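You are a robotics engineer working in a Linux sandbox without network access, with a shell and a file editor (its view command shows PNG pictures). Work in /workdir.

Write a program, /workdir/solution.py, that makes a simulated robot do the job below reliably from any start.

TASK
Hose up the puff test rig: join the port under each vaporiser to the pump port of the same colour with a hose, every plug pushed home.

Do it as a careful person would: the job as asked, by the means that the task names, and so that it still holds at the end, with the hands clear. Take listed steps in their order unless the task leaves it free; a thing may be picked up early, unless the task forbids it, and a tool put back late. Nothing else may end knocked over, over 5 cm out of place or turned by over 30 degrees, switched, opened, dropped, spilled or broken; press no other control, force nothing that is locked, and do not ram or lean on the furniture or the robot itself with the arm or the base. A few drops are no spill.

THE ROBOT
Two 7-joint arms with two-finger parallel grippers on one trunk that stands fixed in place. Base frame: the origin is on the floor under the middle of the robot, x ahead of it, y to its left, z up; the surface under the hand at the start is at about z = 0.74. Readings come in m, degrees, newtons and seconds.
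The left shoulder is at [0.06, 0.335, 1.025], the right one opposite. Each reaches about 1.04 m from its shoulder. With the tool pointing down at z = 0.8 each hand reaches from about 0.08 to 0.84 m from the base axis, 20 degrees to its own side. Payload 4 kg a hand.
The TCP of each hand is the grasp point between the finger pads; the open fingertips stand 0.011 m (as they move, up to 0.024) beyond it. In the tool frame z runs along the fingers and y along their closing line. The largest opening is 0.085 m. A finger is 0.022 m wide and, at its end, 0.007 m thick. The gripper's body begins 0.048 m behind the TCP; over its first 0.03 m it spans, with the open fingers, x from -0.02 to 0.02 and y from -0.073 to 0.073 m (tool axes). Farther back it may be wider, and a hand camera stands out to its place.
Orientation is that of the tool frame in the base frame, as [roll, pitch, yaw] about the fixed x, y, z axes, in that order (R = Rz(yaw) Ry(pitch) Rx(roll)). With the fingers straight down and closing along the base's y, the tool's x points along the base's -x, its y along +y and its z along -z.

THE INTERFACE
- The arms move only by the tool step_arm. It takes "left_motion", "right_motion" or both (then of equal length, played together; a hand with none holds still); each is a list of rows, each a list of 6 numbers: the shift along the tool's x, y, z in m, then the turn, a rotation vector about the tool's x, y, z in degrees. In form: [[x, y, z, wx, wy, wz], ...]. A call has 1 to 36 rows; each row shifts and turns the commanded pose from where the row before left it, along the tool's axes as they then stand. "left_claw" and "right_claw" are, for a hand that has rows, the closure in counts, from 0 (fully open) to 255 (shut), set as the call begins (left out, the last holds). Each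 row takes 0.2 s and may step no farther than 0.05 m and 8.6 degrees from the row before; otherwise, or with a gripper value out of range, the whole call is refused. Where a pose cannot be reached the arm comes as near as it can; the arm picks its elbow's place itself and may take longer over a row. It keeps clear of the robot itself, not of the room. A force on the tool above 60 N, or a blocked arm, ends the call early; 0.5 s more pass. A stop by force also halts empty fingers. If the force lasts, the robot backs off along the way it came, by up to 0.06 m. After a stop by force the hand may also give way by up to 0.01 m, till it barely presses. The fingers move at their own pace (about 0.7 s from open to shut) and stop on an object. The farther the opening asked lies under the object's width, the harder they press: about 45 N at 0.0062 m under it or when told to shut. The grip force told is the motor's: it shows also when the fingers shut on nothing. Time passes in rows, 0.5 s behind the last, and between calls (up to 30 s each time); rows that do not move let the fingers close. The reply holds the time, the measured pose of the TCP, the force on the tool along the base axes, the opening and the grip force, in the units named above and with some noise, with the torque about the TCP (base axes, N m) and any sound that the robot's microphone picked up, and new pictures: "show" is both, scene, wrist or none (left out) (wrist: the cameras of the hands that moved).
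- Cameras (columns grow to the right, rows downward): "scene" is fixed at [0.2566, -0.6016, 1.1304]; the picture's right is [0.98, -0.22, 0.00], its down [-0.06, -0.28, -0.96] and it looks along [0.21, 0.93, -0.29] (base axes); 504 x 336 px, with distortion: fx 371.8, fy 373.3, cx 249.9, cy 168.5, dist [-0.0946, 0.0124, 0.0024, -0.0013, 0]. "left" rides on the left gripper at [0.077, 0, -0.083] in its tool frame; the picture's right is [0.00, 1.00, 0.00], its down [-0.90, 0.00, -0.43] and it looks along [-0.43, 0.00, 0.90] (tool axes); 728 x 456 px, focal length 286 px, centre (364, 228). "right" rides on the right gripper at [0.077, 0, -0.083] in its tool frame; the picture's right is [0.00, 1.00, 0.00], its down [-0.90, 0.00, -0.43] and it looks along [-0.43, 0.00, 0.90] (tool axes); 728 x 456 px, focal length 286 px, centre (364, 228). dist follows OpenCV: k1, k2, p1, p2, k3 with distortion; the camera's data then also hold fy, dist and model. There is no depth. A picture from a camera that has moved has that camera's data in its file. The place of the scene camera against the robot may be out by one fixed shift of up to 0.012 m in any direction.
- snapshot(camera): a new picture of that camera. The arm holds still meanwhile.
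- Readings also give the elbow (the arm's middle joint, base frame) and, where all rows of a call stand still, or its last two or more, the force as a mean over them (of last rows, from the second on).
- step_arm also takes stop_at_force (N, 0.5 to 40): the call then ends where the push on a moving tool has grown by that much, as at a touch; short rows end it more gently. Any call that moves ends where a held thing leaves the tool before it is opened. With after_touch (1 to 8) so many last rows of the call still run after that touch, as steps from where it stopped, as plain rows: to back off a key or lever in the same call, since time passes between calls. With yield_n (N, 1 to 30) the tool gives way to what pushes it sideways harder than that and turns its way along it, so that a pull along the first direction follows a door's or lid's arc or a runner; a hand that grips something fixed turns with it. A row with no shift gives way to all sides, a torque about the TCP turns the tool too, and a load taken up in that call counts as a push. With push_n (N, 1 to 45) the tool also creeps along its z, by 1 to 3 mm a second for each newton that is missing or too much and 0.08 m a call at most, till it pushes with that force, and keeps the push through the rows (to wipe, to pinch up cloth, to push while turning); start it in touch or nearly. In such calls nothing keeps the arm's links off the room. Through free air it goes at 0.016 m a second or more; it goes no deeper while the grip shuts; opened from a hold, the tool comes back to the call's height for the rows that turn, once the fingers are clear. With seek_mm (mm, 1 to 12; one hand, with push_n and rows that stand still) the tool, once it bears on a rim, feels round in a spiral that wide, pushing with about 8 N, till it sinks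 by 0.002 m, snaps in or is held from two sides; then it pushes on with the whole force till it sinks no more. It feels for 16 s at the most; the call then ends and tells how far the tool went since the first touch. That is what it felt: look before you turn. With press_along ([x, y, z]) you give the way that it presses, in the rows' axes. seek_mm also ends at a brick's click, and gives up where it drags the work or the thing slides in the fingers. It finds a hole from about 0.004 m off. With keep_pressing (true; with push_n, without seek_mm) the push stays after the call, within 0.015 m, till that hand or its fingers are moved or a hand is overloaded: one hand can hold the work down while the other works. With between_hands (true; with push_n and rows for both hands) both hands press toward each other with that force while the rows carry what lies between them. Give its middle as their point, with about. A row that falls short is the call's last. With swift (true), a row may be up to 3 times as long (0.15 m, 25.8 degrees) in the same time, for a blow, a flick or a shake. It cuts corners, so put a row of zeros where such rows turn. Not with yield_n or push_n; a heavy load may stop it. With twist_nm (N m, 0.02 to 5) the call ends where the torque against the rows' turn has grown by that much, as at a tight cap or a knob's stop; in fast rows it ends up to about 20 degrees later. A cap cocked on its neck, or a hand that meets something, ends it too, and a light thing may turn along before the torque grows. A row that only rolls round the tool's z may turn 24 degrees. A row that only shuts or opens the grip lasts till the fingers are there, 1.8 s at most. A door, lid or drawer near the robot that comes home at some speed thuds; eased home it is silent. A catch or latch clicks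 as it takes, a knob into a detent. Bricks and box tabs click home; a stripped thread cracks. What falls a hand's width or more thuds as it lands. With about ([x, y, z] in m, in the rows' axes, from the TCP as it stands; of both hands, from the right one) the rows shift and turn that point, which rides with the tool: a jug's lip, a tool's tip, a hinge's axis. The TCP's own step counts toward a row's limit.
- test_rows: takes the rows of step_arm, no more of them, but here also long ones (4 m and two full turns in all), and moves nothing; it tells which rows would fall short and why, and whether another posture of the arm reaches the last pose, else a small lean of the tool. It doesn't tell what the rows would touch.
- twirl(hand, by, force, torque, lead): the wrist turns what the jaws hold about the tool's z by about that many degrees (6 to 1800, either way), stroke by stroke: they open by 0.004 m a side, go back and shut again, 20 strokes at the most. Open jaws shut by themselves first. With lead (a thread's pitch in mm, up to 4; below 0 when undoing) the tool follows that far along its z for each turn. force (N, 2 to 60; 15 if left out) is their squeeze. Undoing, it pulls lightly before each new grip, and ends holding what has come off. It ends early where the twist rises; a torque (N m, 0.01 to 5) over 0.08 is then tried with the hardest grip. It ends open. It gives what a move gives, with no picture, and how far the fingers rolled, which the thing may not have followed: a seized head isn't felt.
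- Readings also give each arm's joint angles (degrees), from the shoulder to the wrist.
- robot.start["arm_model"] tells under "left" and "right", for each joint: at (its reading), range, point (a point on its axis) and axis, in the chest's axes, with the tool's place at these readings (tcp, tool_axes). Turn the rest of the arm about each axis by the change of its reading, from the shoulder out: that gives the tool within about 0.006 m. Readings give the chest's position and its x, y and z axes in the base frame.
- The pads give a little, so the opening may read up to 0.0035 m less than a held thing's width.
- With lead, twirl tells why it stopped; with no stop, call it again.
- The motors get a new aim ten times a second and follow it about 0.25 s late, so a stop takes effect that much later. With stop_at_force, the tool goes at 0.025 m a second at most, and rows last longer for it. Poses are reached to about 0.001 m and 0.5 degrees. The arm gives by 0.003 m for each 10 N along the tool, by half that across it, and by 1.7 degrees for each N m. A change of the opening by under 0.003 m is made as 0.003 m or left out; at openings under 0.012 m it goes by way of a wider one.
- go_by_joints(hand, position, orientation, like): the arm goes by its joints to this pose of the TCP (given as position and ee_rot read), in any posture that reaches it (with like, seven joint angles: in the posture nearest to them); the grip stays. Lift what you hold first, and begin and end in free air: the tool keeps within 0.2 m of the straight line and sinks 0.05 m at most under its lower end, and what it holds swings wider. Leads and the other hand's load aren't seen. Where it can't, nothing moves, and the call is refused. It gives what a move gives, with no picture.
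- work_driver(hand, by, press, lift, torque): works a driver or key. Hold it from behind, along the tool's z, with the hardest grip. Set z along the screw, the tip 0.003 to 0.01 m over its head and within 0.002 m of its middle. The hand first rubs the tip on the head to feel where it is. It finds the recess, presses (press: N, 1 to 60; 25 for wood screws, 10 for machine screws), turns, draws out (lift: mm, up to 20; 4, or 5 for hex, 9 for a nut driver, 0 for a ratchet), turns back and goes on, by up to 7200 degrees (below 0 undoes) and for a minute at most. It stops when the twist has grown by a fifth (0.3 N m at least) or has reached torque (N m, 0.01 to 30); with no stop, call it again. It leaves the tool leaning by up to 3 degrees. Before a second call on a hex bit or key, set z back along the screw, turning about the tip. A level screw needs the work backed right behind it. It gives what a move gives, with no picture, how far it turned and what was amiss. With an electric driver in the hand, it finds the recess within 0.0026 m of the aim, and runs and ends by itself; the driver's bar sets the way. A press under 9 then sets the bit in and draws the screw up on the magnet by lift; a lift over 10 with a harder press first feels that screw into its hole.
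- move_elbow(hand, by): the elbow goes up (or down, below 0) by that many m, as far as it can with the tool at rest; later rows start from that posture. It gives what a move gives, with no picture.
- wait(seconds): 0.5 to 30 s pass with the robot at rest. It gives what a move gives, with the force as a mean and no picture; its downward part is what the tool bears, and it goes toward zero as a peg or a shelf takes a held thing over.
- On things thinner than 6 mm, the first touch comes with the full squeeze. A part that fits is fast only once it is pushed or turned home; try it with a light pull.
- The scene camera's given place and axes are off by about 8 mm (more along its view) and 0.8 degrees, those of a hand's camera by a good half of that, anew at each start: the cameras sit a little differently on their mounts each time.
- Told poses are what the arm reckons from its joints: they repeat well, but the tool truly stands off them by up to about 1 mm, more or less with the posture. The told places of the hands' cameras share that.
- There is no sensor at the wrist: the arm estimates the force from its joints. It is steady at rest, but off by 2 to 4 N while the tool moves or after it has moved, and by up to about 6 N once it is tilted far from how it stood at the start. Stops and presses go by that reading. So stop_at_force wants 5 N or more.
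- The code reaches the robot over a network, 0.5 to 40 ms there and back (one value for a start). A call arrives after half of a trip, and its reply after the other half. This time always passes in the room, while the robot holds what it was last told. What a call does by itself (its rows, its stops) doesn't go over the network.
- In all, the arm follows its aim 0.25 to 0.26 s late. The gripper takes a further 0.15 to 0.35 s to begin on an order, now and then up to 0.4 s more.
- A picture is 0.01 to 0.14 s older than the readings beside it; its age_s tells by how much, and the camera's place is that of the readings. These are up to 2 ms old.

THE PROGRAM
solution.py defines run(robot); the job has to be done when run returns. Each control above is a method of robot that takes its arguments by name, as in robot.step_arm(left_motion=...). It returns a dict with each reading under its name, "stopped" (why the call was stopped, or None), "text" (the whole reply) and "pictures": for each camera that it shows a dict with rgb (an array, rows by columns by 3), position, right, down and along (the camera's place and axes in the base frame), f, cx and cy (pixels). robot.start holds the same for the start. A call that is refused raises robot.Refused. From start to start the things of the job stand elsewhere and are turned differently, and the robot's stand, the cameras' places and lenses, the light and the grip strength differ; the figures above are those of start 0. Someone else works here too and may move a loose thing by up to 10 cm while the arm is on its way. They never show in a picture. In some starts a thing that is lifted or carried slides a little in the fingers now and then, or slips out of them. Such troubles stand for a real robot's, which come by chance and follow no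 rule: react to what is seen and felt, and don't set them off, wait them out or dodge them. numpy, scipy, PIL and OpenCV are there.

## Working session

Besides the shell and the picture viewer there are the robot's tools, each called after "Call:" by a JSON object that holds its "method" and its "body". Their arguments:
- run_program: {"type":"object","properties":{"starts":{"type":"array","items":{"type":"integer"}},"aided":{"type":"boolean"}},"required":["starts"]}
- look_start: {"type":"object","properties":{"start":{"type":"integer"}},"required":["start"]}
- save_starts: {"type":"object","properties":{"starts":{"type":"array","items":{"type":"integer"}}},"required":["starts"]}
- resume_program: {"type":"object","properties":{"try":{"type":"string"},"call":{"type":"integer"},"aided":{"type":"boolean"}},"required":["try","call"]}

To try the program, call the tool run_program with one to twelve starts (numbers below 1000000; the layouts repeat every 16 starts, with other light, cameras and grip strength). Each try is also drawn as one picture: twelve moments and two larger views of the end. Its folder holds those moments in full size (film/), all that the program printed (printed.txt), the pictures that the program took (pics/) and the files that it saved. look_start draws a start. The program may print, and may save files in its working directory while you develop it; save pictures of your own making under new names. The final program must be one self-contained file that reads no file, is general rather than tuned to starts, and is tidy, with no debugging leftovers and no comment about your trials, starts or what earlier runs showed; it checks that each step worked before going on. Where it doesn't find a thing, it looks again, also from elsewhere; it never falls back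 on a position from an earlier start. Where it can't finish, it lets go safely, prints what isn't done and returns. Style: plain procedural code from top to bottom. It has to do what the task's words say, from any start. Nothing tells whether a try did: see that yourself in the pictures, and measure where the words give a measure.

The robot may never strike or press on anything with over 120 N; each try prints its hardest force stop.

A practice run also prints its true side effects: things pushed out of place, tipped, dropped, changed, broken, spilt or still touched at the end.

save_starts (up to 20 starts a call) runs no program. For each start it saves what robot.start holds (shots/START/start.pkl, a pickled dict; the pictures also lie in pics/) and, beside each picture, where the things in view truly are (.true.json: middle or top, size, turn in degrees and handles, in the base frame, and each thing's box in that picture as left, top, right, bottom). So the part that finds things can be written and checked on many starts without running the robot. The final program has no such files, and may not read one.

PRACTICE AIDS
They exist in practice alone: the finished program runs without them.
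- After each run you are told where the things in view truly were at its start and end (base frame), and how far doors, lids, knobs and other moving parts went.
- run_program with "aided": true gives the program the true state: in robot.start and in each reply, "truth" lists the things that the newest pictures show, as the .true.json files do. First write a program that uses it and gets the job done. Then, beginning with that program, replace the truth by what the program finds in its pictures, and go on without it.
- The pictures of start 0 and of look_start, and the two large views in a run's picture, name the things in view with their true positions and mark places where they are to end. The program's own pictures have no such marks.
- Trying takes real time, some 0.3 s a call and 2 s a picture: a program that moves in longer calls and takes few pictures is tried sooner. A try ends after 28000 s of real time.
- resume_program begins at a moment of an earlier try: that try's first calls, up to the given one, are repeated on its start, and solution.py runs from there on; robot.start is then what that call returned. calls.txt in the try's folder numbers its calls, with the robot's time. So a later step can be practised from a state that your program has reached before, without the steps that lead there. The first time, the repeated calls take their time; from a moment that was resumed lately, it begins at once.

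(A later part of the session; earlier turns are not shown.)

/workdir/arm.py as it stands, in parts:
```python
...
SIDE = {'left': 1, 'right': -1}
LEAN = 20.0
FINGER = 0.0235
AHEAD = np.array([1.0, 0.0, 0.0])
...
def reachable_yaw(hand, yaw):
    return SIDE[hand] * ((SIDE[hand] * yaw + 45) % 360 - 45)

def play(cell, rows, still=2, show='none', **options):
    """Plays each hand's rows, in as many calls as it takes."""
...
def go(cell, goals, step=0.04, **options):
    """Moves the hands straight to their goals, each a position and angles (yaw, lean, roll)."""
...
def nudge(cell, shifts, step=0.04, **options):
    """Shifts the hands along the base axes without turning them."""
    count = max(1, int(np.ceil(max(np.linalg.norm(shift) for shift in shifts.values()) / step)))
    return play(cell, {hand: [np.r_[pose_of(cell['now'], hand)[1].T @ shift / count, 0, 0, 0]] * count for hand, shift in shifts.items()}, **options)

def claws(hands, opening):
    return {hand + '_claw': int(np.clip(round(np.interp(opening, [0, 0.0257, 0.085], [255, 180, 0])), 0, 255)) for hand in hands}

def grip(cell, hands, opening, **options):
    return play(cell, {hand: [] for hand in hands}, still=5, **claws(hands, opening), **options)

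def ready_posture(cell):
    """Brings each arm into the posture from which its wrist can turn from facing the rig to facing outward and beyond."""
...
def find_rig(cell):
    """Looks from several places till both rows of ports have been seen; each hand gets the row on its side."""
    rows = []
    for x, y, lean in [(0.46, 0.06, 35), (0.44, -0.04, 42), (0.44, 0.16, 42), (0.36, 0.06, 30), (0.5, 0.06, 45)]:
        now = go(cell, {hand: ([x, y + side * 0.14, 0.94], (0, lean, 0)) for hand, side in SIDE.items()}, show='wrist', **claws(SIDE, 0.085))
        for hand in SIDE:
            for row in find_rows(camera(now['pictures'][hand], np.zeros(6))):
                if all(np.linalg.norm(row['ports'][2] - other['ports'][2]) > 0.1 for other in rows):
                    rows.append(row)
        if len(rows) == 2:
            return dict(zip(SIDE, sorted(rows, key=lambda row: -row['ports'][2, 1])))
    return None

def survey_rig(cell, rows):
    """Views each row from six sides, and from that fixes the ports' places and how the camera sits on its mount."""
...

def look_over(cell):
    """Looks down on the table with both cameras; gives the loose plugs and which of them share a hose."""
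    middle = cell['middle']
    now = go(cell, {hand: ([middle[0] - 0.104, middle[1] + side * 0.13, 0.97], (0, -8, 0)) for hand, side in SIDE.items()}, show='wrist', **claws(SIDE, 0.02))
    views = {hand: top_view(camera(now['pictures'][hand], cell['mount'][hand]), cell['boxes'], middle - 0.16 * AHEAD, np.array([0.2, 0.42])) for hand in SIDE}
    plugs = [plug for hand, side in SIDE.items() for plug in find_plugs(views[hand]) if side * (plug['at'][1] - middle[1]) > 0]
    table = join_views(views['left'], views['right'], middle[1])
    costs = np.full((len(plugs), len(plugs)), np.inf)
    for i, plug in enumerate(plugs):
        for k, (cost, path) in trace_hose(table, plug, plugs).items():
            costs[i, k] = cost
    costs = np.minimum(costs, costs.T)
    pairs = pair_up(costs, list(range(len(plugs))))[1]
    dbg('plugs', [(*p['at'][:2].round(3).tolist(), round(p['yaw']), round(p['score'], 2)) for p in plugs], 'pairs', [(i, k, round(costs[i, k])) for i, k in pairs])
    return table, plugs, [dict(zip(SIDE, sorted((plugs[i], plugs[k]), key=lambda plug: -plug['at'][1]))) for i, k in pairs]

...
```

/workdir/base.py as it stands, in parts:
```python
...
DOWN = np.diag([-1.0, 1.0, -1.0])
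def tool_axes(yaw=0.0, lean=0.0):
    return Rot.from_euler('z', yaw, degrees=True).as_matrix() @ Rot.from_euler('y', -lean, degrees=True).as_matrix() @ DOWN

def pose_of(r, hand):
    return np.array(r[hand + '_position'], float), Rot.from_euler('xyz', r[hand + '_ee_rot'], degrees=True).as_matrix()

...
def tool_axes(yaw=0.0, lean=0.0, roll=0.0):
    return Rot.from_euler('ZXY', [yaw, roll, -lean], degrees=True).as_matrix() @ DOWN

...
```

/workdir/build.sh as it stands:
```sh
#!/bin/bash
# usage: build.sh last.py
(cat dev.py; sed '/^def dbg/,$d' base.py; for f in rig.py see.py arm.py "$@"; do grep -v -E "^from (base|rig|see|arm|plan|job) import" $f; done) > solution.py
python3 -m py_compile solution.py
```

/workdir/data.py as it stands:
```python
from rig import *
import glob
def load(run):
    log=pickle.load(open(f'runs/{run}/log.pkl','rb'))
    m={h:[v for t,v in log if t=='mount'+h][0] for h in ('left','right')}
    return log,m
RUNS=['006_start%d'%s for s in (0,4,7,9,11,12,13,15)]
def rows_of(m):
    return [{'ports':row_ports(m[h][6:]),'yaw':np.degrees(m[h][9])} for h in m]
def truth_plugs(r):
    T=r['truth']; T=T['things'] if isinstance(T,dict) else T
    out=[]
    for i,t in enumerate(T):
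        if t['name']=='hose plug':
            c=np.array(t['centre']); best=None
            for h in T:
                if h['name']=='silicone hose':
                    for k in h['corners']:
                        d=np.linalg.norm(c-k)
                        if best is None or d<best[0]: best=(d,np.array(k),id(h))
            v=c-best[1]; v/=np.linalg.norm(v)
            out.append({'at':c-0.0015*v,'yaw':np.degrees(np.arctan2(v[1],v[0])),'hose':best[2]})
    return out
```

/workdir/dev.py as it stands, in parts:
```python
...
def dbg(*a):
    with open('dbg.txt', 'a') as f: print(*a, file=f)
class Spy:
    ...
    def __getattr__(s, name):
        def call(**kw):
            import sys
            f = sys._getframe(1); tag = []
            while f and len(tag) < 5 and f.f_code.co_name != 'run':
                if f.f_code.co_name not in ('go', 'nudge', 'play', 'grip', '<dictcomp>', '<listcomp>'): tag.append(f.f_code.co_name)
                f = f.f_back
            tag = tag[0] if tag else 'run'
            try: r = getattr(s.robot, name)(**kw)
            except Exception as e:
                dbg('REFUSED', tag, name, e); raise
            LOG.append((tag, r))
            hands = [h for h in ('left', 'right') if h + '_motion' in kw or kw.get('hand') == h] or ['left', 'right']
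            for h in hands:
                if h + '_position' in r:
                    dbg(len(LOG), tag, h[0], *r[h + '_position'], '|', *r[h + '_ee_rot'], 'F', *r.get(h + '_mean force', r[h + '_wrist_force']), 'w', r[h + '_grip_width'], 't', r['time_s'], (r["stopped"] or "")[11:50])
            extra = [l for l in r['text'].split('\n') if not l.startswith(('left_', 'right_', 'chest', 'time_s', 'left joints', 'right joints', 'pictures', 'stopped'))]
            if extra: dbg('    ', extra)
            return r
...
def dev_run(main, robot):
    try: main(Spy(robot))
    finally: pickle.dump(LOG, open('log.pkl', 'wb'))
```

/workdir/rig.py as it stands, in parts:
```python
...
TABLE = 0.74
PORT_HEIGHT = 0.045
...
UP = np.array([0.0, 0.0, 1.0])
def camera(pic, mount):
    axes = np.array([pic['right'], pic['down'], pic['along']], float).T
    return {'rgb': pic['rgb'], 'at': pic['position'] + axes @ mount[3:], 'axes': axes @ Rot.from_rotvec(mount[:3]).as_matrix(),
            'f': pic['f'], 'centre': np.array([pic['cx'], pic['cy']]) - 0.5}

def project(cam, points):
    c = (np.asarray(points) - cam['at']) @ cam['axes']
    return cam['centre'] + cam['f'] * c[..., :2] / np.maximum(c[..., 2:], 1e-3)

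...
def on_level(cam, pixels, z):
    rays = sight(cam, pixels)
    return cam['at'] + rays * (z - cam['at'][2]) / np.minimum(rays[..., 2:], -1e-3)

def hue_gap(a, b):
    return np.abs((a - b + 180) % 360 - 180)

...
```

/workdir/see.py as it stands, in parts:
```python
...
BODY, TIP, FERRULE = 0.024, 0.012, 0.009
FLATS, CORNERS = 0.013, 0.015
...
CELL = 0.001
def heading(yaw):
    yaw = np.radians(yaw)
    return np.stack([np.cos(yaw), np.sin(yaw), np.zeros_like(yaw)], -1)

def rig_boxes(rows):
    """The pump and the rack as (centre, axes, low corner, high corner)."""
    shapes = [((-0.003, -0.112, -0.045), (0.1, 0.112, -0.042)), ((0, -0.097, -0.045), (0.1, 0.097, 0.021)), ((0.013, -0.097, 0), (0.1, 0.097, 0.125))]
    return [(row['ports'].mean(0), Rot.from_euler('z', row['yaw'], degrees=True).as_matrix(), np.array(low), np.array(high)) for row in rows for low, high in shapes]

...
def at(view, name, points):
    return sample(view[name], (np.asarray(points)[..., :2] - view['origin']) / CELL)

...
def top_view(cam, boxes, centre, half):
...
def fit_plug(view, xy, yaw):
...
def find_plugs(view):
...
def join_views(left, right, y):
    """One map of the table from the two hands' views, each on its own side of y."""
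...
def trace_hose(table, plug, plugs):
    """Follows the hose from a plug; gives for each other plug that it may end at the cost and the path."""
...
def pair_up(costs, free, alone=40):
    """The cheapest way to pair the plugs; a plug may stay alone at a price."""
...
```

```bash
cd /workdir; awk '/METHOD/{n=8} n>0{print; n--} /left the tool|held thing/{print}' runs/010_start9/dbg.txt | cut -c1-230 | head -80
```

```text
METHOD 0
29 main l 0.6157 0.1189 0.8075 | 179.4 10.4 179.7 F -12.46 0.54 2.68 w 0.0139 t 55.5 row 5 (left hand): it sank and bears ag
     ['the left tool went since the first touch: [0.0087, -0.0005, 0.0024]']
   true left [0.625, 0.12, 0.785] 90
30 main l 0.617 0.1194 0.8071 | 179.9 9.7 -180.0 F -6.54 -0.35 2.28 w 0.0136 t 72.6 
     ['the left tool went since the first touch: [0.0012, 0.0005, -0.0002]']
   true left [0.626, 0.12, 0.785] 91
31 main l 0.6212 0.1199 0.8075 | 178.8 5.9 178.6 F -7.17 -1.75 2.52 w 0.0136 t 87.3 row 5 (left hand): it sank and bears ag
METHOD 0
35 main r 0.6102 -0.0515 0.8069 | 179.5 19.7 180.0 F -7.79 1.76 1.27 w 0.0133 t 108.4 
     ['the right tool went since the first touch: [0.0017, -0.0004, -0.0002]']
   true right [0.624, -0.052, 0.785] 91
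36 main r 0.6109 -0.0519 0.807 | 179.0 19.9 179.8 F -7.31 3.15 2.24 w 0.0133 t 125.2 
     ['the right tool went since the first touch: [0.0006, -0.0003, -0.0002]']
   true right [0.624, -0.052, 0.784] 92
37 main r 0.6118 -0.0517 0.8073 | 177.8 18.9 178.7 F -7.53 2.21 0.83 w 0.0133 t 141.9 
METHOD 1
59 main l 0.6097 0.2274 0.8039 | 179.4 19.8 -179.8 F -7.4 0.26 0.08 w 0.0148 t 196.9 
     ['the left tool went since the first touch: [0.004, -0.0002, -0.0004]']
   true left [0.623, 0.228, 0.784] 93
60 main l 0.6097 0.2273 0.8038 | 179.5 20.6 -179.4 F -6.6 0.56 -0.3 w 0.0148 t 213.6 
     ['the left tool went since the first touch: [0.0, -0.0001, -0.0001]']
   true left [0.623, 0.228, 0.784] 93
61 main l 0.6098 0.2275 0.8037 | 179.6 20.8 -179.6 F -7.07 1.58 0.91 w 0.0148 t 230.3 
METHOD 1
65 main r 0.6105 0.02 0.806 | 179.3 19.7 179.6 F -7.91 -0.22 -1.6 w 0.0148 t 251.3 
     ['the right tool went since the first touch: [0.0018, -0.0004, -0.0001]']
   true right [0.624, 0.02, 0.785] 90
66 main r 0.6115 0.0201 0.8058 | 179.6 19.4 179.7 F -7.55 0.36 -1.01 w 0.0148 t 268.0 
     ['the right tool went since the first touch: [0.001, 0.0, -0.0001]']
   true right [0.625, 0.02, 0.785] 90
67 main r 0.6125 0.0197 0.8058 | 178.9 19.4 179.7 F -8.2 -0.04 -1.39 w 0.0148 t 284.7 
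METHOD 2
89 main l 0.6079 0.156 0.8043 | -180.0 18.5 179.6 F -13.71 1.1 5.57 w 0.0151 t 322.6 
   true left [0.623, 0.156, 0.784] 93
90 main l 0.6131 0.1561 0.8046 | -179.8 18.6 179.4 F -29.36 0.6 4.38 w 0.0148 t 324.1 
     ['heard: snap']
   true left [0.628, 0.156, 0.784] 92
91 main l 0.6131 0.1561 0.8046 | -179.8 18.5 179.4 F -34.04 0.12 3.29 w 0.0148 t 325.2 
92 main r 0.5987 -0.1246 0.8062 | -179.7 19.9 -179.8 F 0.06 -0.83 -0.51 w 0.0148 t 326.3 
METHOD 2
94 main r 0.6112 -0.1236 0.8061 | 179.9 18.2 -179.9 F -17.16 -1.23 2.45 w 0.0148 t 329.4 
   true right [0.624, -0.124, 0.785] 90
95 main r 0.6154 -0.1234 0.8049 | 179.9 19.3 -179.9 F -28.74 -1.15 -0.21 w 0.0148 t 331.0 
     ['heard: snap']
   true right [0.628, -0.124, 0.784] 92
96 main r 0.6154 -0.1234 0.8049 | 179.9 19.3 -179.8 F -30.58 -2.21 -0.51 w 0.0148 t 332.1 
97 main l 0.6135 0.1561 0.8042 | -179.8 18.6 179.5 F 0.28 -1.72 1.71 w 0.0216 t 334.0 
107 main l 0.408 0.277 0.7969 | -179.9 20.3 -92.3 F -0.13 -3.21 0.53 w 0.0148 t 353.7 row 3 (right hand): the held thing left
107 main r 0.3872 -0.1272 0.7974 | -180.0 20.0 86.3 F -0.27 -0.27 0.32 w 0.0 t 353.7 row 3 (right hand): the held thing left
METHOD 3
117 main l 0.6004 0.1908 0.8032 | -179.9 19.9 179.8 F -3.64 -2.18 0.97 w 0.0148 t 368.6 
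118 main l 0.6005 0.1907 0.8034 | -180.0 19.6 179.7 F -9.39 -1.79 1.67 w 0.0148 t 369.7 
119 main l 0.6005 0.1905 0.8034 | 179.9 19.6 -180.0 F -14.83 -1.5 2.17 w 0.0148 t 370.8 
120 main l 0.6005 0.1905 0.8033 | 179.7 19.7 179.9 F -20.24 -0.67 3.4 w 0.0148 t 371.9 
   true left [0.616, 0.191, 0.783] 90
121 main l 0.6005 0.191 0.8033 | -179.8 19.7 179.4 F -22.21 0.31 1.71 w 0.0148 t 373.0 
122 main l 0.6006 0.1906 0.8033 | 180.0 19.5 179.8 F -29.13 -0.66 2.49 w 0.0148 t 374.1 
METHOD 3
134 main r 0.6208 -0.0887 0.8064 | 179.9 19.6 -179.8 F -8.6 -2.3 1.43 w 0.0 t 389.8 
135 main r 0.6208 -0.0884 0.8063 | -179.7 19.9 179.9 F -13.44 -1.81 1.24 w 0.0 t 390.9 
136 main r 0.6209 -0.0885 0.8064 | -180.0 19.7 -180.0 F -17.13 -1.04 0.36 w 0.0 t 391.9 
137 main r 0.6208 -0.0885 0.8063 | 179.9 19.9 179.8 F -22.36 -2.03 2.11 w 0.0 t 393.3 
   true right [0.628, -0.124, 0.785] 92
138 main r 0.6209 -0.0885 0.8064 | 179.9 19.5 179.8 F -25.53 -2.63 3.29 w 0.0 t 394.4 
139 main r 0.6209 -0.0885 0.8064 | -179.8 19.6 -179.8 F -30.09 -1.62 0.71 w 0.0 t 395.5 
```

```bash
cd /workdir && python3 - <<'EOF'
s=open('arm.py').read()
s=s[:s.index("def look_over(cell):")]
open('arm.py','w').write(s)
EOF
cat > plan.py <<'EOF'
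from arm import *
ASTRIDE = 0.0205
SET_BACK = 0.0045

def look_over(cell):
    """Looks down on the table with both cameras; gives the loose plugs, which of them share a hose, and what lies about."""
    middle = cell['middle']
    now = go(cell, {hand: ([middle[0] - 0.104, middle[1] + side * 0.13, 0.97], (0, -8, 0)) for hand, side in SIDE.items()}, show='wrist', **claws(SIDE, ASTRIDE))
    return read_table(cell, now['pictures'])

def read_table(cell, pictures):
    middle = cell['middle']
    views = {hand: top_view(camera(pictures[hand], cell['mount'][hand]), cell['boxes'], middle - 0.16 * AHEAD, np.array([0.2, 0.42])) for hand in SIDE}
    plugs = []
    for hand, side in SIDE.items():
        for plug in find_plugs(views[hand]):
            if side * (plug['at'][1] - middle[1]) > -0.005 and not plugged_in(cell, views[hand]['cam'], plug) and all(np.linalg.norm(plug['at'] - other['at']) > 0.011 for other in plugs):
                plugs.append({**plug, 'eye': views[hand]['cam']['at'], 'hose': None})
    table = join_views(views['left'], views['right'], middle[1])
    traces = [trace_hose(table, plug, plugs) for plug in plugs]
    costs = np.full((len(plugs), len(plugs)), np.inf)
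    for i, trace in enumerate(traces):
        for k, (cost, path) in trace.items():
            if not any(near(plugs[i]['at'], pair, 0.012) and near(plugs[k]['at'], pair, 0.012) for pair in cell['strangers']):
                costs[i, k] = cost
    pairs = pair_up(np.minimum(costs, costs.T), list(range(len(plugs))))[1]
    for i, k in pairs:
        plugs[i]['hose'] = plugs[k]['hose'] = (traces[i][k] if costs[i, k] <= costs[k, i] else traces[k][i])[1]
    dbg('plugs', *['%.0f,%.0f,%.0f(%.2f)' % (*(1000 * p['at'][:2]), p['yaw'], p['score']) for p in plugs], 'pairs', [(i, k, round(min(costs[i, k], costs[k, i]))) for i, k in pairs])
    hoses = [dict(zip(SIDE, sorted((plugs[i], plugs[k]), key=lambda plug: -plug['at'][1]))) for i, k in pairs]
    return {'plugs': plugs, 'hoses': hoses, 'litter': hose_points(table, plugs), 'views': views}

def near(point, others, reach):
    return any(np.linalg.norm((point - other)[:2]) < reach for other in others)

def plugged_in(cell, cam, plug):
    """Whether what looks like a plug on the table is one that sits in a port."""
    seen = on_level(cam, project(cam, plug['at']), TABLE + PORT_HEIGHT)
    return near(seen, [cell['rows'][hand]['ports'][i] - 0.014 * AHEAD for hand, i in cell['filled']], 0.016) or plug['at'][0] > cell['middle'][0] + 0.05

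def in_frame(points, at, yaw):
    """Points as distances along and across a plug."""
    return (points[:, :2] - at[:2]) @ np.array([heading(yaw)[:2], heading(yaw + 90)[:2]]).T

def hose_points(table, plugs):
    """Points of the table that are covered by hose."""
    points = table['origin'] + np.argwhere(table['ridge'] > 0.65)[:, ::-1] * CELL
    for plug in plugs:
        for height in (0.004, 0.009, FLATS):
            shown = plug['at'] + (plug['at'] - plug['eye']) * (height - 0.004) / (plug['eye'][2] - TABLE)
            points = points[(np.abs(in_frame(points, shown, plug['yaw'])) > (0.026, 0.0085 if height < FLATS else 0.006)).any(1)]
    return points

def litter_around(scene, plug):
    """Points of the table near a plug that are covered by other hoses and plugs."""
    points = scene['litter'][np.linalg.norm(scene['litter'] - plug['at'][:2], axis=1) < 0.14]
    own = plug['at'] - np.outer(np.linspace(0, 0.035, 8), heading(plug['yaw']))
    own = own if plug['hose'] is None else np.vstack([own, plug['hose']])
    points = points[np.linalg.norm(points[:, None] - own[:, :2], axis=2).min(1) > 0.006]
    shape = [(a, b) for a in np.arange(-0.021, 0.0245, 0.0015) for b in np.linspace(-1, 1, 7) * (0.007 if abs(a) < 0.0125 else 0.0035)]
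    bodies = [other['at'][:2] + np.array(shape) @ [heading(other['yaw'])[:2], heading(other['yaw'] + 90)[:2]] for other in scene['plugs'] if other is not plug]
    return np.vstack([points, *bodies])

def gripper_shell():
    """Points on the outside of a nearly shut gripper and its camera, in the tool's axes."""
    levels = [(0.0235, 0.011, 0.018), (-0.0135, 0.011, 0.019), (-0.0275, 0.019, 0.043), (-0.0665, 0.02, 0.064), (-0.078, 0.02, 0.064), (-0.079, 0.04, 0.045), (-0.16, 0.045, 0.045)]
    rim = np.array([(a, b) for a in np.linspace(-1, 1, 5) for b in np.linspace(-1, 1, 9) if max(abs(a), abs(b)) == 1])
    zs, xs, ys = np.array(levels[::-1]).T
    shell = [np.column_stack([rim * (np.interp(z, zs, xs), np.interp(z, zs, ys)), np.full(len(rim), z)]) for z in np.r_[zs, np.arange(-0.15, 0.02, 0.008)]]
    return np.vstack([*shell, np.column_stack([rim * (0.025, 0.045) + (0.08, 0), np.full(len(rim), -0.075)])])

SHELL = gripper_shell()

def clear_of_rig(cell, pose, margin):
    points = pose[0] + SHELL @ tool_axes(*pose[1]).T
    plugs = [(cell['rows'][hand]['ports'][i], np.eye(3), np.array([-0.05, -0.007, -0.007]), np.array([0, 0.007, 0.007])) for hand, i in cell['filled']]
    for centre, axes, low, high in cell['boxes'] + plugs:
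        local = (points - centre) @ axes
        if ((local > low - margin) & (local < high + margin)).all(1).any():
            return False
    return True

def grasp_pose(plug, height):
    """The pose in which the fingers stand astride the rear of a plug with their ends that far over the table."""
    ends = plug['at'] - SET_BACK * heading(plug['yaw'])
    ends[2] = TABLE + height + 0.011 * np.sin(np.radians(LEAN))
    return ends - FINGER * tool_axes(plug['yaw'], LEAN)[:, 2], (plug['yaw'], LEAN, 0)

def in_the_way(litter, plug, spare):
    """How much lies where the fingers have to come down."""
    along, across = in_frame(litter, plug['at'], plug['yaw']).T
    return np.sum((along > -0.02 - spare) & (along < 0.006 + spare) & (np.abs(across) < 0.0155 + spare))

def graspable(cell, litter, hand, plug, spare=0.0):
    return (-20 < SIDE[hand] * reachable_yaw(hand, plug['yaw']) < 290 and not near(plug['at'], cell['awkward'], 0.008 + spare)
            and in_the_way(litter, plug, spare) < 6 and clear_of_rig(cell, grasp_pose(plug, 0), 0.003 + spare))

def plan_slide(cell, litter, hand, plug):
    """The easiest shift along the table that frees a plug for the fingers: its cost and the shift."""
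    plans = []
    for reach in np.arange(0.012, 0.11, 0.006):
        for bearing in range(0, 360, 20):
            shift = reach * heading(bearing)
            moved = {**plug, 'at': plug['at'] + shift}
            place = moved['at'] - cell['middle']
            if -0.26 < place[0] < -0.02 and abs(place[1]) < max(0.28, abs(plug['at'][1] - cell['middle'][1])):
                along, across = in_frame(litter, plug['at'], bearing).T
                width = 0.007 + 0.015 * abs(np.sin(np.radians(bearing - plug['yaw'])))
                swept = np.sum((along > 0) & (along < reach + 0.007) & (np.abs(across) < width))
                cost = reach + abs(shift @ heading(plug['yaw'])) + 0.1 * (swept > 20) + 0.1 * min(1, in_the_way(litter, moved, 0.005) / 20)
                plans.append((cost, shift, moved))
    for cost, shift, moved in sorted(plans, key=lambda plan: plan[0]):
        if not near(moved['at'], cell['awkward'], 0.014) and clear_of_rig(cell, grasp_pose(moved, 0), 0.011):
            return cost, shift
    return 1.0, -0.04 * AHEAD
EOF
cat > job.py <<'EOF'
from plan import *

def holds(cell, hand):
    return 0.0115 < cell['now'][hand + '_grip_width'] < 0.0165

def height_of(cell, hand):
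    """How far the lowest corner of the fingers is over the table."""
    position, axes = pose_of(cell['now'], hand)
    return position[2] + FINGER * axes[2, 2] - 0.011 * abs(axes[2, 0]) - TABLE

def rise(cell, hands, height=0.16):
    for _ in range(3):
        if not nudge(cell, {hand: UP * max(0.001, height - height_of(cell, hand)) for hand in hands}, step=0.03, still=0)['stopped']:
            break

def stand_by(cell, busy):
    """Goals that keep a hand with nothing to do out of the other's way."""
    return {hand: (cell['middle'] + [-0.15, side * 0.3, 0.22], (side * 30, 10, 0)) for hand, side in SIDE.items() if hand not in busy}

def slide(cell, hand, plug, shift):
    """Sets the shut fingers on a plug and draws it along the table."""
    ends = plug['at'] + [0.004, 0, 0]
    for back in np.arange(0, 0.02, 0.002):
        pose = np.array([ends[0] - back, ends[1], TABLE + FLATS + 0.001]) - FINGER * tool_axes(0, 8)[:, 2], (0, 8, 0)
        if clear_of_rig({**cell, 'filled': {}}, pose, 0.003):
            break
    go(cell, {hand: (pose[0] + 0.16 * UP, pose[1]), **stand_by(cell, [hand])}, still=0, **claws([hand], 0))
    go(cell, {hand: (pose[0] + 0.06 * UP, pose[1])})
    now = go(cell, {hand: (pose[0] - 0.005 * UP, pose[1])}, step=0.005, still=0, stop_at_force=5)
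    if now['stopped'] and height_of(cell, hand) < FLATS + 0.012:
        nudge(cell, {hand: shift}, step=0.004, still=1, push_n=5)
    else:
        cell['awkward'].append(plug['at'])
    rise(cell, [hand])

def look_closely(cell, hand, plug):
    """The plug as the hand's camera sees it from just above, or None if it no longer lies there."""
    view = top_view(camera(cell['now']['pictures'][hand], cell['mount'][hand]), cell['boxes'], plug['at'], np.array([0.06, 0.06]))
    seen = fit_plug(view, plug['at'][:2], plug['yaw'])
    turn = (seen['yaw'] - plug['yaw'] + 90) % 180 - 90
    along, across = in_frame(seen['at'][None], plug['at'], plug['yaw'])[0]
    dbg('refit', hand, 'along %.1f across %.1f turn %.1f score %.2f' % (1000 * along, 1000 * across, turn, seen['score']))
    if seen['score'] < 0.45 or abs(along) > 0.007 or abs(across) > 0.005 or abs(turn) > 15:
        return None
    return {**plug, 'at': seen['at'] - (along + 0.0015) / 2 * heading(plug['yaw']), 'yaw': plug['yaw'] + 0.7 * turn}

def pick(cell, plugs):
    """Takes a plug with each of the hands. Gives where each plug's centre sits in the tool, or None with the hands up and empty."""
    go(cell, {**{hand: grasp_pose(plug, 0.16) for hand, plug in plugs.items()}, **stand_by(cell, plugs)}, still=0, **claws(plugs, ASTRIDE))
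    go(cell, {hand: grasp_pose(plug, 0.06) for hand, plug in plugs.items()}, step=0.03, show='wrist')
    seen = {hand: look_closely(cell, hand, plug) for hand, plug in plugs.items()}
    failed = [hand for hand in plugs if seen[hand] is None]
    if not failed:
        go(cell, {hand: grasp_pose(plug, 0.02) for hand, plug in seen.items()}, step=0.005, stop_at_force=8)
        for hand, plug in seen.items():
            go(cell, {hand: grasp_pose(plug, -0.006)}, step=0.004, still=0, stop_at_force=6)
            if height_of(cell, hand) > 0.003:
                failed.append(hand)
                break
    if not failed:
        levels = {hand: TABLE + height_of(cell, hand) - 0.0002 + FLATS / 2 for hand in plugs}
        nudge(cell, {hand: 0.0005 * UP for hand in plugs}, still=0)
        grip(cell, plugs, 0)
        failed = [hand for hand in plugs if not holds(cell, hand)]
    if failed:
        dbg('PICK FAILED', failed)
        cell['awkward'] += [plugs[hand]['at'] for hand in failed]
        grip(cell, plugs, ASTRIDE)
        rise(cell, plugs)
        return None
    poses = {hand: pose_of(cell['now'], hand) for hand in plugs}
    return {hand: axes.T @ ([*seen[hand]['at'][:2], levels[hand]] - position) * [1, 0, 1] for hand, (position, axes) in poses.items()}

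def holding_pose(held, centre, yaw):
    return centre - tool_axes(yaw, LEAN) @ held, (yaw, LEAN, 0)

def centre_of(cell, hand, held):
    position, axes = pose_of(cell['now'], hand)
    return position + axes @ held

def carry(cell, held, places, **options):
    """Takes the held plugs to their places, each a centre and a yaw; tells whether all are still held."""
    go(cell, {hand: holding_pose(held[hand], *place) for hand, place in places.items()}, **{'step': 0.025, 'still': 0, **options})
    return all(holds(cell, hand) for hand in places)

def put_down(cell, places):
    """Lays the plugs that are still held on the table, and lifts the hands clear."""
    busy = [hand for hand in places if cell['now'][hand + '_grip_width'] > 0.003]
    idle = [hand for hand in places if hand not in busy]
    dbg('PUT DOWN', busy)
    if idle:
        grip(cell, idle, ASTRIDE)
        rise(cell, idle)
        go(cell, stand_by(cell, [hand for hand in SIDE if hand not in idle]), still=0)
    if busy:
        far = max(np.linalg.norm((pose_of(cell['now'], hand)[0] - places[hand]['at'])[:2]) for hand in busy) > 0.03
        for height in (0.09, 0.03) if far else (0.03,):
            if far and height > 0.05:
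                rise(cell, busy, height)
            go(cell, {hand: grasp_pose(places[hand], height) for hand in busy}, step=0.025, still=0)
        for hand in busy:
            go(cell, {hand: grasp_pose(places[hand], 0.002)}, step=0.005, still=0, stop_at_force=6)
        grip(cell, busy, ASTRIDE)
        rise(cell, busy)

def draw_out(cell, held, plugs):
    """Lifts a hose by both ends and draws it toward the robot, from under the hoses that are already plugged in."""
    middle = (plugs['left']['at'] + plugs['right']['at']) / 2
    if not carry(cell, held, {hand: (plug['at'] + 0.025 * UP + 0.012 * (middle - plug['at']), plug['yaw']) for hand, plug in plugs.items()}, step=0.01):
        return False
    middle[0] = min(middle[0], cell['middle'][0] - (0.21 if cell['filled'] else 0.1))
    return carry(cell, held, {hand: (middle + [0, side * 0.21, 0.032], side * 90) for hand, side in SIDE.items()}, step=0.015, still=2)

def one_hose(cell, held):
    """A gentle pull tells whether the two hands hold the two ends of one hose."""
    now = nudge(cell, {hand: np.array([0, side * 0.025, 0]) for hand, side in SIDE.items()}, step=0.004, still=0, stop_at_force=6)
    dbg('span', round(np.linalg.norm(centre_of(cell, 'left', held['left']) - centre_of(cell, 'right', held['right'])), 4))
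    return bool(now['stopped'])

def before_port(cell, hand, port, gap, over=0.0):
    """The place of a plug whose tip stands that far off a port."""
    row = cell['rows'][hand]
    return row['ports'][port] - (gap + TIP + BODY / 2) * heading(row['yaw']) + over * UP, row['yaw']

def depth_in(cell, hand, port, held):
    centre, yaw = before_port(cell, hand, port, 0)
    return (centre_of(cell, hand, held) - centre) @ heading(yaw)

def press(cell, hand, held, force, **options):
    """Pushes a held plug straight ahead while the hand gives way to the sides; tells whether it snapped in."""
    along = pose_of(cell['now'], hand)[1].T @ heading(cell['rows'][hand]['yaw'])
    now = play(cell, {hand: []}, still=5, push_n=force, press_along=along.tolist(), about=held.tolist(), **(options or {'yield_n': 1}))
    return 'snap' in now['text']

def start_plug(cell, hand, port, held):
    """Sets the tip of a held plug into the bore, feeling for it if need be."""
    for attempt in range(3):
        if not carry(cell, {hand: held}, {hand: before_port(cell, hand, port, 0.004)}, still=2):
            return False
        carry(cell, {hand: held}, {hand: before_port(cell, hand, port, -0.012)}, step=0.003, stop_at_force=8)
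        if attempt and depth_in(cell, hand, port, held) < 0.004:
            press(cell, hand, held, 9, seek_mm=3 * attempt + 1)
        snapped = press(cell, hand, held, 13)
        depth = depth_in(cell, hand, port, held)
        dbg('START', hand, attempt, 'depth %.1f' % (1000 * depth), 'off', (1000 * (centre_of(cell, hand, held) - cell['rows'][hand]['ports'][port])[1:]).round(1))
        snapped = press(cell, hand, held, 2) or snapped
        if snapped:
            cell['filled'][hand, port] = 'home'
        if snapped or depth > 0.0045:
            return holds(cell, hand) or snapped
    return False

def push_home(cell, hand, port, held):
    for force in (24, 32, 39, 45):
        snapped = press(cell, hand, held, force)
        dbg('PUSH', hand, force, 'depth %.1f' % (1000 * depth_in(cell, hand, port, held)), snapped)
        if snapped or depth_in(cell, hand, port, held) > TIP + 0.004:
            break
    cell['filled'][hand, port] = 'home' if press(cell, hand, held, 2) or snapped else 'short'

def plug_in(cell, held, job):
    """Brings the held plugs to their ports and pushes them home; tells whether they went in."""
    def places(gap, over):
        return {hand: before_port(cell, hand, job[hand], gap, over) for hand in held}
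    if not (carry(cell, held, places(0.05, 0.06)) and carry(cell, held, places(0.014, 0.03)) and carry(cell, held, places(0.008, 0), step=0.01, still=2, show='wrist')):
        return False
    for hand in held:
        true_plug(cell, hand, held[hand])
    if not all(start_plug(cell, hand, job[hand], held[hand]) for hand in held):
        for hand in held:
            if (hand, job[hand]) in cell['filled']:
                grip(cell, [hand], ASTRIDE)
        nudge(cell, {hand: -0.02 * AHEAD for hand in held}, step=0.005, still=0)
        return False
    for hand in held:
        if (hand, job[hand]) not in cell['filled']:
            push_home(cell, hand, job[hand], held[hand])
    grip(cell, held, ASTRIDE + 0.002)
    nudge(cell, {hand: [-0.004, 0, 0.04] for hand in held}, step=0.02, show='wrist')
    rise(cell, held)
    return True

def fit_hose(cell, plugs, job):
    held = pick(cell, plugs)
    if held is None:
        return
    ready = draw_out(cell, held, plugs)
    if ready and not one_hose(cell, held):
        cell['strangers'].append([plug['at'] for plug in plugs.values()])
        ready = False
    if ready:
        ready = carry(cell, held, {hand: (centre_of(cell, hand, held[hand]) + [0, -side * 0.025, 0.06], side * 90) for hand, side in SIDE.items()})
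    if not (ready and plug_in(cell, held, job)):
        put_down(cell, plugs)

def work(cell, scene, job):
    """Does the next thing that the table allows: fits the nearest hose that can be taken, or makes room at one of its plugs."""
    options = []
    for rank, hose in enumerate(sorted(scene['hoses'], key=lambda hose: -hose['left']['at'][0] - hose['right']['at'][0])):
        litter = {hand: litter_around(scene, plug) for hand, plug in hose.items()}
        slides = [(*plan_slide(cell, litter[hand], hand, plug), hand, plug) for hand, plug in hose.items() if not graspable(cell, litter[hand], hand, plug)]
        dbg('option', rank, [(h, round(c, 3), (1000 * s[:2]).round()) for c, s, h, p in slides])
        options.append((max([0.1] + [cost for cost, *_ in slides]), rank, hose, slides))
    if not options:
        return False
    _, _, hose, slides = min(options, key=lambda option: option[:2])
    for _, shift, hand, plug in slides:
        slide(cell, hand, plug, shift)
    if not slides:
        fit_hose(cell, hose, job)
    return True

def true_plug(cell, h, held):
    now = cell['now']; T = now.get('truth') or []; T = T['things'] if isinstance(T, dict) else T
    p = centre_of(cell, h, held); T = [t for t in T if t['name'] == 'hose plug']
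    if T:
        t = min(T, key=lambda t: np.linalg.norm(p - t['centre'])); dbg('INHAND', h, (1000 * (t['centre'] - p - [0.0015, 0, 0])).round(1), t['tilt'], now[h + '_grip_width'])

def run(robot): dev_run(main, robot)
def main(robot):
    cell = {'robot': robot, 'now': robot.start, 'filled': {}, 'awkward': [], 'strangers': []}
    ready_posture(cell); rows = find_rig(cell); survey_rig(cell, rows)
    jobs = [{'left': i, 'right': int(hue_gap(cell['rows']['right']['hues'], hue).argmin())} for i, hue in enumerate(cell['rows']['left']['hues'])]
    jobs.sort(key=lambda job: job['left'] - job['right'])
    for _ in range(16):
        scene = look_over(cell)
        todo = [job for job in jobs if not any(port in cell['filled'] for port in job.items())]
        if not todo or not work(cell, scene, todo[0]):
            break
    print(list(cell['filled'].values()).count('home'), 'home')
EOF
./build.sh plan.py job.py && cat > t10.py <<'EOF'
from data import *
from plan import *
import plan
plan.dbg=lambda *a: None
for run in RUNS:
    log,m=load(run); rows=rows_of(m)
    cell={'mount':{h:m[h][:6] for h in m},'rows':dict(zip(m,rows)),'boxes':rig_boxes(rows),'middle':(m['left'][6:9]+m['right'][6:9])/2,'filled':{},'awkward':[],'strangers':[]}
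    t0=time.time(); sc=read_table(cell,[r for t,r in log if t=='over'][0]['pictures']); out=[]
    for hose in sorted(sc['hoses'], key=lambda hose: -hose['left']['at'][0] - hose['right']['at'][0]):
        s=''
        for h,p in hose.items():
            L=litter_around(sc,p)
            if graspable(cell,L,h,p): s+='ok%d '%in_the_way(L,p,0)
            else:
                c,d=plan_slide(cell,L,h,p); s+='[x%d w%d c%.2f %d,%d] '%(1000*(cell['middle'][0]-p['at'][0]),in_the_way(L,p,0),c,*(1000*d[:2]))
        out.append(s)
    print(run,'| '.join(out),round(time.time()-t0,1))
EOF
python3 t10.py
```

```text
006_start0 [x58 w0 c0.05 -15,-25] [x23 w0 c0.05 -48,0] | ok0 ok0 | ok0 ok0 | ok0 ok0 | ok0 ok0  1.1
006_start4 [x52 w0 c0.05 -22,-19] [x37 w0 c0.04 -36,0] | ok0 ok0 | ok0 ok0 | ok0 ok0 | ok0 ok0  1.3
006_start7 ok0 [x35 w0 c0.17 -60,0] | ok3 ok0 | ok0 ok0 | ok0 ok0 | ok0 ok0  1.2
006_start9 [x47 w0 c0.03 -24,0] ok0 | ok0 ok0 | [x131 w45 c0.01 -11,4] ok0 | ok0 ok0 | ok0 ok0  1.1
006_start11 [x48 w0 c0.03 -24,0] ok0 | ok0 [x61 w0 c0.16 -54,0] | ok0 ok0 | ok0 ok0 | ok0 ok0  1.4
006_start12 [x77 w27 c0.05 4,-23] [x44 w0 c0.03 -24,0] | ok0 ok0 | ok0 ok0 | ok0 ok0 | ok0 ok0  1.1
006_start13 [x43 w0 c0.02 -16,6] ok0 | [x16 w0 c0.14 -33,12] ok0 | ok0 ok0 | ok0 ok0 | ok0 ok0  0.9
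006_start15 [x2 w0 c0.09 -56,-20] [x62 w0 c0.02 -18,0] | ok0 ok0 | [x204 w41 c0.01 11,4] ok0 | ok0 ok0 | [x231 w15 c0.01 -12,0] ok0  1.1
```

Call:
{"method": "run_program", "body": {"starts": [9,13], "aided": true}}

```text
start 9: the program ran to its end; ended at 528 s after 273 calls; force stops 0; side effects: none; picture: runs/011_start9/film.png
truly, at the start (base frame, m): silicone hose middle [0.397, 0.076, 0.743]; hose plug middle [0.408, 0.293, 0.746], turned -77.0 degrees; hose plug middle [0.386, -0.141, 0.746], turned 108.0 degrees; silicone hose middle [0.451, 0.125, 0.743]; hose plug middle [0.483, 0.339, 0.746], turned 24.0 degrees; hose plug middle [0.42, -0.089, 0.746], turned -173.0 degrees; silicone hose middle [0.463, 0.041, 0.747]; hose plug middle [0.508, 0.254, 0.748], turned -9.0 degrees; hose plug middle [0.449, -0.175, 0.746], turned 2.0 degrees; silicone hose middle [0.518, 0.088, 0.743]; hose plug middle [0.518, 0.306, 0.746], turned -40.0 degrees; hose plug middle [0.518, -0.129, 0.746], turned 100.0 degrees; silicone hose middle [0.584, 0.104, 0.743]; hose plug middle [0.592, 0.321, 0.746], turned -75.0 degrees; hose plug middle [0.577, -0.114, 0.746], turned 112.0 degrees
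truly, at the end (base frame, m): silicone hose middle [0.535, 0.127, 0.775]; hose plug middle [0.628, 0.264, 0.785], turned 87.0 degrees; hose plug middle [0.625, -0.016, 0.784], turned 172.0 degrees; silicone hose middle [0.537, 0.055, 0.775]; hose plug middle [0.628, 0.192, 0.785], turned -165.0 degrees; hose plug middle [0.628, -0.088, 0.785], turned -114.0 degrees; silicone hose middle [0.536, 0.014, 0.774]; hose plug middle [0.624, 0.156, 0.784], turned -86.0 degrees; hose plug middle [0.628, -0.124, 0.785], turned 89.0 degrees; silicone hose middle [0.524, 0.129, 0.765]; hose plug middle [0.628, 0.228, 0.785], turned 143.0 degrees; hose plug middle [0.628, 0.02, 0.785], turned 119.0 degrees; silicone hose middle [0.525, 0.049, 0.764]; hose plug middle [0.628, 0.121, 0.785], turned 89.0 degrees; hose plug middle [0.628, -0.052, 0.785], turned -90.0 degrees; red tape gun middle [0.558, 0.489, 0.769], turned 10.0 degrees
8 home

start 13: the program ran to its end; ended at 293 s after 137 calls; force stops 0; side effects: none; picture: runs/011_start13/film.png
truly, at the start (base frame, m): silicone hose middle [0.396, 0.014, 0.743]; hose plug middle [0.388, 0.232, 0.746], turned -71.0 degrees; hose plug middle [0.404, -0.203, 0.746], turned 116.0 degrees; silicone hose middle [0.441, 0.059, 0.743]; hose plug middle [0.439, 0.277, 0.746], turned -73.0 degrees; hose plug middle [0.444, -0.158, 0.746], turned 114.0 degrees; silicone hose middle [0.486, 0.078, 0.743]; hose plug middle [0.485, 0.295, 0.746], turned -73.0 degrees; hose plug middle [0.488, -0.14, 0.746], turned 114.0 degrees; silicone hose middle [0.583, 0.062, 0.743]; hose plug middle [0.597, 0.274, 0.746], turned 151.0 degrees; hose plug middle [0.575, -0.151, 0.746], turned -96.0 degrees; silicone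 hose middle [0.55, 0.003, 0.745]; hose plug middle [0.623, 0.199, 0.747], turned 57.0 degrees; hose plug middle [0.525, -0.21, 0.746], turned -170.0 degrees; red tape gun middle [0.558, 0.439, 0.769], turned 10.0 degrees
truly, at the end (base frame, m): silicone hose middle [0.396, 0.014, 0.743]; hose plug middle [0.388, 0.232, 0.746], turned -71.0 degrees; hose plug middle [0.404, -0.203, 0.746], turned 116.0 degrees; silicone hose middle [0.441, 0.059, 0.743]; hose plug middle [0.439, 0.277, 0.746], turned -73.0 degrees; hose plug middle [0.444, -0.158, 0.746], turned 114.0 degrees; silicone hose middle [0.486, 0.078, 0.743]; hose plug middle [0.485, 0.295, 0.746], turned -70.0 degrees; hose plug middle [0.488, -0.14, 0.746], turned 121.0 degrees; silicone hose middle [0.538, 0.014, 0.764]; hose plug middle [0.628, 0.071, 0.785], turned 99.0 degrees; hose plug middle [0.628, -0.102, 0.785], turned 126.0 degrees; silicone hose middle [0.532, 0.005, 0.745]; hose plug middle [0.614, 0.196, 0.746], turned -69.0 degrees; hose plug middle [0.525, -0.208, 0.746], turned 30.0 degrees; red tape gun middle [0.558, 0.439, 0.769], turned 10.0 degrees
2 home
```

```bash
cd /workdir && cat > show.sh <<'EOF'
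#!/bin/bash
# condensed log of one run
grep -E "^(plugs|option|PICK|PUT|span|START|PUSH|INHAND|REFUSED|survey|NOTE)|held thing|slide .* row|blocked|60 N|thud" runs/$1/dbg.txt | grep -v "^option.*\[\]$" | cut -c1-${2:-150}
EOF
chmod +x show.sh; ls runs | tail -2; ./show.sh 011_start9; grep " slide " runs/011_start9/dbg.txt | head -8 | cut -c1-120
```

```text
011_start13
011_start9
survey left 28 0.15 [ 0.6389  0.1912  0.784  -0.0025  0.0361]
survey right 26 0.17 [ 0.6384 -0.0521  0.7859 -0.0025  0.0361]
plugs 591,319,88(0.84) 518,304,91(0.86) 484,337,81(0.84) 409,291,88(0.87) 507,252,78(0.85) 386,-141,-93(0.82) 576,-113,-92(0.83) 420,-88,-94(0.84) 518
option 0 [('left', np.float64(0.025), array([-24.,   0.]))]
option 2 [('left', np.float64(0.014), array([-11.,   4.]))]
14 slide l 0.5927 0.3188 0.7778 | 179.9 8.1 -179.9 F 1.8 -3.0 1.6 w 0.0 t 29.8 row 13 (left hand): the force on the to
plugs 591,320,86(0.84) 518,304,91(0.83) 484,338,79(0.83) 409,292,88(0.88) 507,252,78(0.87) 386,-140,-93(0.84) 576,-113,-92(0.81) 420,-88,-94(0.83) 518
option 0 [('left', np.float64(0.019), array([-18.,   0.]))]
option 2 [('left', np.float64(0.014), array([-11.,   4.]))]
20 slide l 0.5924 0.3202 0.7777 | 179.9 7.7 179.8 F -0.3 -2.7 1.1 w 0.0 t 43.6 row 14 (left hand): the force on the to
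plugs 518,304,91(0.87) 591,320,85(0.84) 409,292,88(0.87) 484,338,80(0.84) 507,252,78(0.86) 386,-140,-93(0.82) 576,-113,-93(0.79) 420,-88,-95(0.82) 449
option 0 [('left', np.float64(0.019), array([-18.,   0.])), ('right', np.float64(0.019), array([-18.,   0.]))]
option 2 [('left', np.float64(0.014), array([-11.,   4.]))]
26 slide l 0.5916 0.3199 0.7774 | 179.8 8.1 179.9 F 0.8 -1.4 2.5 w 0.0 t 56.7 row 13 (left hand): the force on the to
31 slide r 0.5769 -0.113 0.7776 | 179.9 7.9 179.9 F 0.7 -1.2 -0.3 w 0.0 t 66.8 row 14 (right hand): the force on the t
plugs 518,304,90(0.85) 591,319,88(0.87) 484,338,80(0.83) 409,291,88(0.87) 507,252,78(0.86) 386,-141,-92(0.82) 576,-113,-94(0.85) 421,-88,-95(0.84) 449
option 0 [('left', np.float64(0.019), array([-18.,   0.])), ('right', np.float64(0.019), array([-18.,   0.]))]
option 2 [('left', np.float64(0.014), array([-11.,   4.]))]
37 slide l 0.5914 0.3205 0.7774 | 179.6 7.9 -179.8 F 0.1 -4.6 2.6 w 0.0 t 80.0 row 13 (left hand): the force on the to
42 slide r 0.5769 -0.1129 0.7776 | 179.9 8.2 179.9 F -0.6 -1.3 5.1 w 0.0 t 89.4 row 13 (right hand): the force on the t
plugs 590,320,87(0.85) 518,304,91(0.89) 409,292,89(0.87) 484,337,80(0.82) 507,252,79(0.86) 386,-140,-93(0.86) 576,-113,-93(0.85) 421,-88,-94(0.82) 518
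option 0 [('left', np.float64(0.019), array([-18.,   0.])), ('right', np.float64(0.019), array([-18.,   0.]))]
option 2 [('left', np.float64(0.014), array([-11.,   4.]))]
48 slide l 0.591 0.3198 0.7775 | -179.7 7.8 -179.9 F 0.4 -1.4 2.0 w 0.0 t 102.6 row 13 (left hand): the force on the to
53 slide r 0.5767 -0.1134 0.778 | 179.7 8.1 179.9 F -0.4 -0.3 -0.8 w 0.0 t 112.6 row 14 (right hand): the force on the t
plugs 590,320,88(0.83) 518,304,91(0.86) 409,292,88(0.87) 484,338,81(0.83) 507,252,79(0.85) 386,-140,-93(0.85) 576,-113,-90(0.79) 518,-129,-89(0.84) 42
option 0 [('left', np.float64(0.019), array([-18.,   0.]))]
option 2 [('left', np.float64(0.014), array([-11.,   4.]))]
59 slide l 0.5902 0.3192 0.7773 | 179.9 8.1 -180.0 F -0.7 -2.9 1.9 w 0.0 t 125.6 row 13 (left hand): the force on the to
plugs 590,320,88(0.85) 518,304,90(0.85) 410,292,88(0.88) 484,338,80(0.84) 507,252,79(0.87) 576,-113,-94(0.84) 386,-141,-94(0.85) 518,-129,-91(0.83) 42
option 0 [('left', np.float64(0.019), array([-18.,   0.])), ('right', np.float64(0.019), array([-18.,   0.]))]
option 2 [('left', np.float64(0.014), array([-11.,   4.]))]
65 slide l 0.592 0.3186 0.7776 | -179.7 7.7 -179.9 F 1.2 -3.5 2.3 w 0.0 t 139.2 row 14 (left hand): the force on the to
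70 slide r 0.5756 -0.1135 0.7776 | 179.6 7.8 -180.0 F 0.2 -1.4 -0.2 w 0.0 t 150.3 row 13 (right hand): the force on the t
plugs 518,304,91(0.84) 590,320,88(0.83) 409,292,88(0.87) 484,338,78(0.83) 507,252,78(0.86) 386,-140,-93(0.81) 575,-113,-93(0.86) 420,-88,-95(0.81) 518
option 0 [('left', np.float64(0.019), array([-18.,   0.])), ('right', np.float64(0.019), array([-18.,   0.]))]
option 2 [('left', np.float64(0.014), array([-11.,   4.]))]
76 slide l 0.5917 0.3196 0.7777 | -179.7 8.1 -179.9 F -1.0 -3.1 3.1 w 0.0 t 163.5 row 13 (left hand): the force on the to
81 slide r 0.5759 -0.1129 0.7778 | 179.9 8.1 -179.9 F 0.5 -2.5 0.3 w 0.0 t 174.6 row 13 (right hand): the force on the t
plugs 583,320,87(0.85) 518,304,91(0.88) 409,292,87(0.87) 484,338,80(0.84) 507,252,79(0.86) 568,-113,-91(0.80) 386,-141,-93(0.83) 518,-129,-89(0.84) 42
option 2 [('left', np.float64(0.014), array([-11.,   4.]))]
span 0.4379
INHAND left [0.7 0.4 0.4] 90 0.0151
INHAND right [-1.1  0.1 -0.8] 90 0.0148
START left 0 depth 5.1 off [0.4 0.6]
START right 0 depth 7.6 off [ 0.5 -0.3]
PUSH left 24 depth 6.8 False
PUSH left 32 depth 11.2 True
PUSH right 24 depth 9.5 False
PUSH right 32 depth 13.7 True
plugs 518,303,90(0.85) 484,337,81(0.82) 409,292,87(0.87) 507,252,78(0.87) 386,-140,-92(0.84) 420,-88,-94(0.83) 518,-128,-86(0.81) 449,-175,-87(0.84) p
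option 1 [('left', np.float64(0.014), array([-11.,   4.]))]
span 0.4398
INHAND left [-0.8  0.2 -0.4] 90 0.0151
INHAND right [-0.9  0.3 -1. ] 90 0.0148
START left 0 depth 6.7 off [ 0.7 -0. ]
START right 0 depth 7.4 off [ 0.2 -0.2]
PUSH left 24 depth 7.7 False
PUSH left 32 depth 12.5 True
PUSH right 24 depth 9.5 False
PUSH right 32 depth 13.6 True
plugs 506,253,75(0.87) 484,337,80(0.82) 409,291,88(0.87) 385,-141,-93(0.81) 420,-88,-95(0.78) 449,-175,-92(0.82) pairs [(2, 3, 4), (1, 4, 4), (0, 5, 2
span 0.4384
INHAND left [1.1 0.2 1.3] 96 0.0148
INHAND right [-1.  -0.2 -0.6] 90 0.0148
START left 0 depth 2.8 off [ 1.6 -0.6]
START left 1 depth 4.8 off [ 1.7 -1.3]
START right 0 depth 7.8 off [ 0.8 -0.1]
PUSH left 24 depth 4.9 False
PUSH left 32 depth 5.2 False
PUSH left 39 depth 8.6 False
PUSH left 45 depth 11.8 False
PUSH right 24 depth 9.7 False
PUSH right 32 depth 14.0 True
plugs 409,292,88(0.87) 484,337,79(0.83) 386,-141,-92(0.83) 420,-88,-94(0.81) pairs [(1, 3, 4), (0, 2, 3)]
span 0.4376
INHAND left [ 0.5  0.3 -0.4] 90 0.0148
INHAND right [-0.2  0.2 -0.8] 90 0.0151
START left 0 depth -0.7 off [-0.1 -0.7]
START left 1 depth 5.4 off [0.8 1. ]
START right 0 depth 7.5 off [ 1.2 -0. ]
PUSH left 24 depth 6.3 False
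PUSH left 32 depth 11.4 True
PUSH right 24 depth 8.5 False
PUSH right 32 depth 13.3 True
plugs 409,292,88(0.86) 386,-140,-92(0.79) pairs [(0, 1, 4)]
231 carry l 0.4081 0.2767 0.7921 | 180.0 20.0 -92.2 F 0.0 -1.4 -1.3 w 0.0148 t 452.9 row 3 (right hand): the held thing left
231 carry r 0.3867 -0.125 0.7922 | 179.9 19.6 88.1 F -0.3 -0.9 0.0 w 0.0 t 452.9 row 3 (right hand): the held thing left
PUT DOWN ['left']
plugs 411,293,87(0.87) 392,-139,-91(0.84) pairs [(0, 1, 4)]
span 0.4385
INHAND left [ 1.   0.4 -0.1] 90 0.0148
INHAND right [-1.   0.2 -1. ] 90 0.0148
START left 0 depth 5.5 off [ 0.7 -0.3]
START right 0 depth 5.5 off [ 0.7 -0. ]
PUSH left 24 depth 5.6 False
PUSH left 32 depth 6.9 False
PUSH left 39 depth 16.9 True
PUSH right 24 depth 8.3 False
PUSH right 32 depth 9.9 False
PUSH right 39 depth 14.3 False
PUSH right 45 depth 18.0 False
plugs pairs []
12 slide l 0.5933 0.3191 0.9379 | 179.9 7.8 179.7 F 1.8 -2.6 0.0 w 0.0 t 25.1 
12 slide r 0.4897 -0.2302 1.0059 | -179.8 9.9 150.1 F -0.6 0.3 -2.0 w 0.0201 t 25.1 
13 slide l 0.5911 0.3182 0.8372 | 179.9 8.2 -179.9 F 2.19 -2.26 0.69 w 0.0 t 26.6 
14 slide l 0.5927 0.3188 0.7778 | 179.9 8.1 -179.9 F 1.8 -3.0 1.6 w 0.0 t 29.8 row 13 (left hand): the force on the to
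15 slide l 0.5693 0.3193 0.7754 | 179.7 8.3 -179.9 F 0.8 -0.9 5.1 w 0.0 t 31.9 
18 slide l 0.5918 0.3201 0.9371 | -179.9 8.0 -179.7 F 2.5 -2.8 0.4 w 0.0 t 38.6 
18 slide r 0.4884 -0.2309 1.0057 | 179.7 10.2 150.2 F -0.7 -1.5 0.2 w 0.0201 t 38.6 
19 slide l 0.5915 0.3199 0.8373 | 179.9 8.3 179.8 F 1.54 -2.93 0.38 w 0.0 t 40.1 
```

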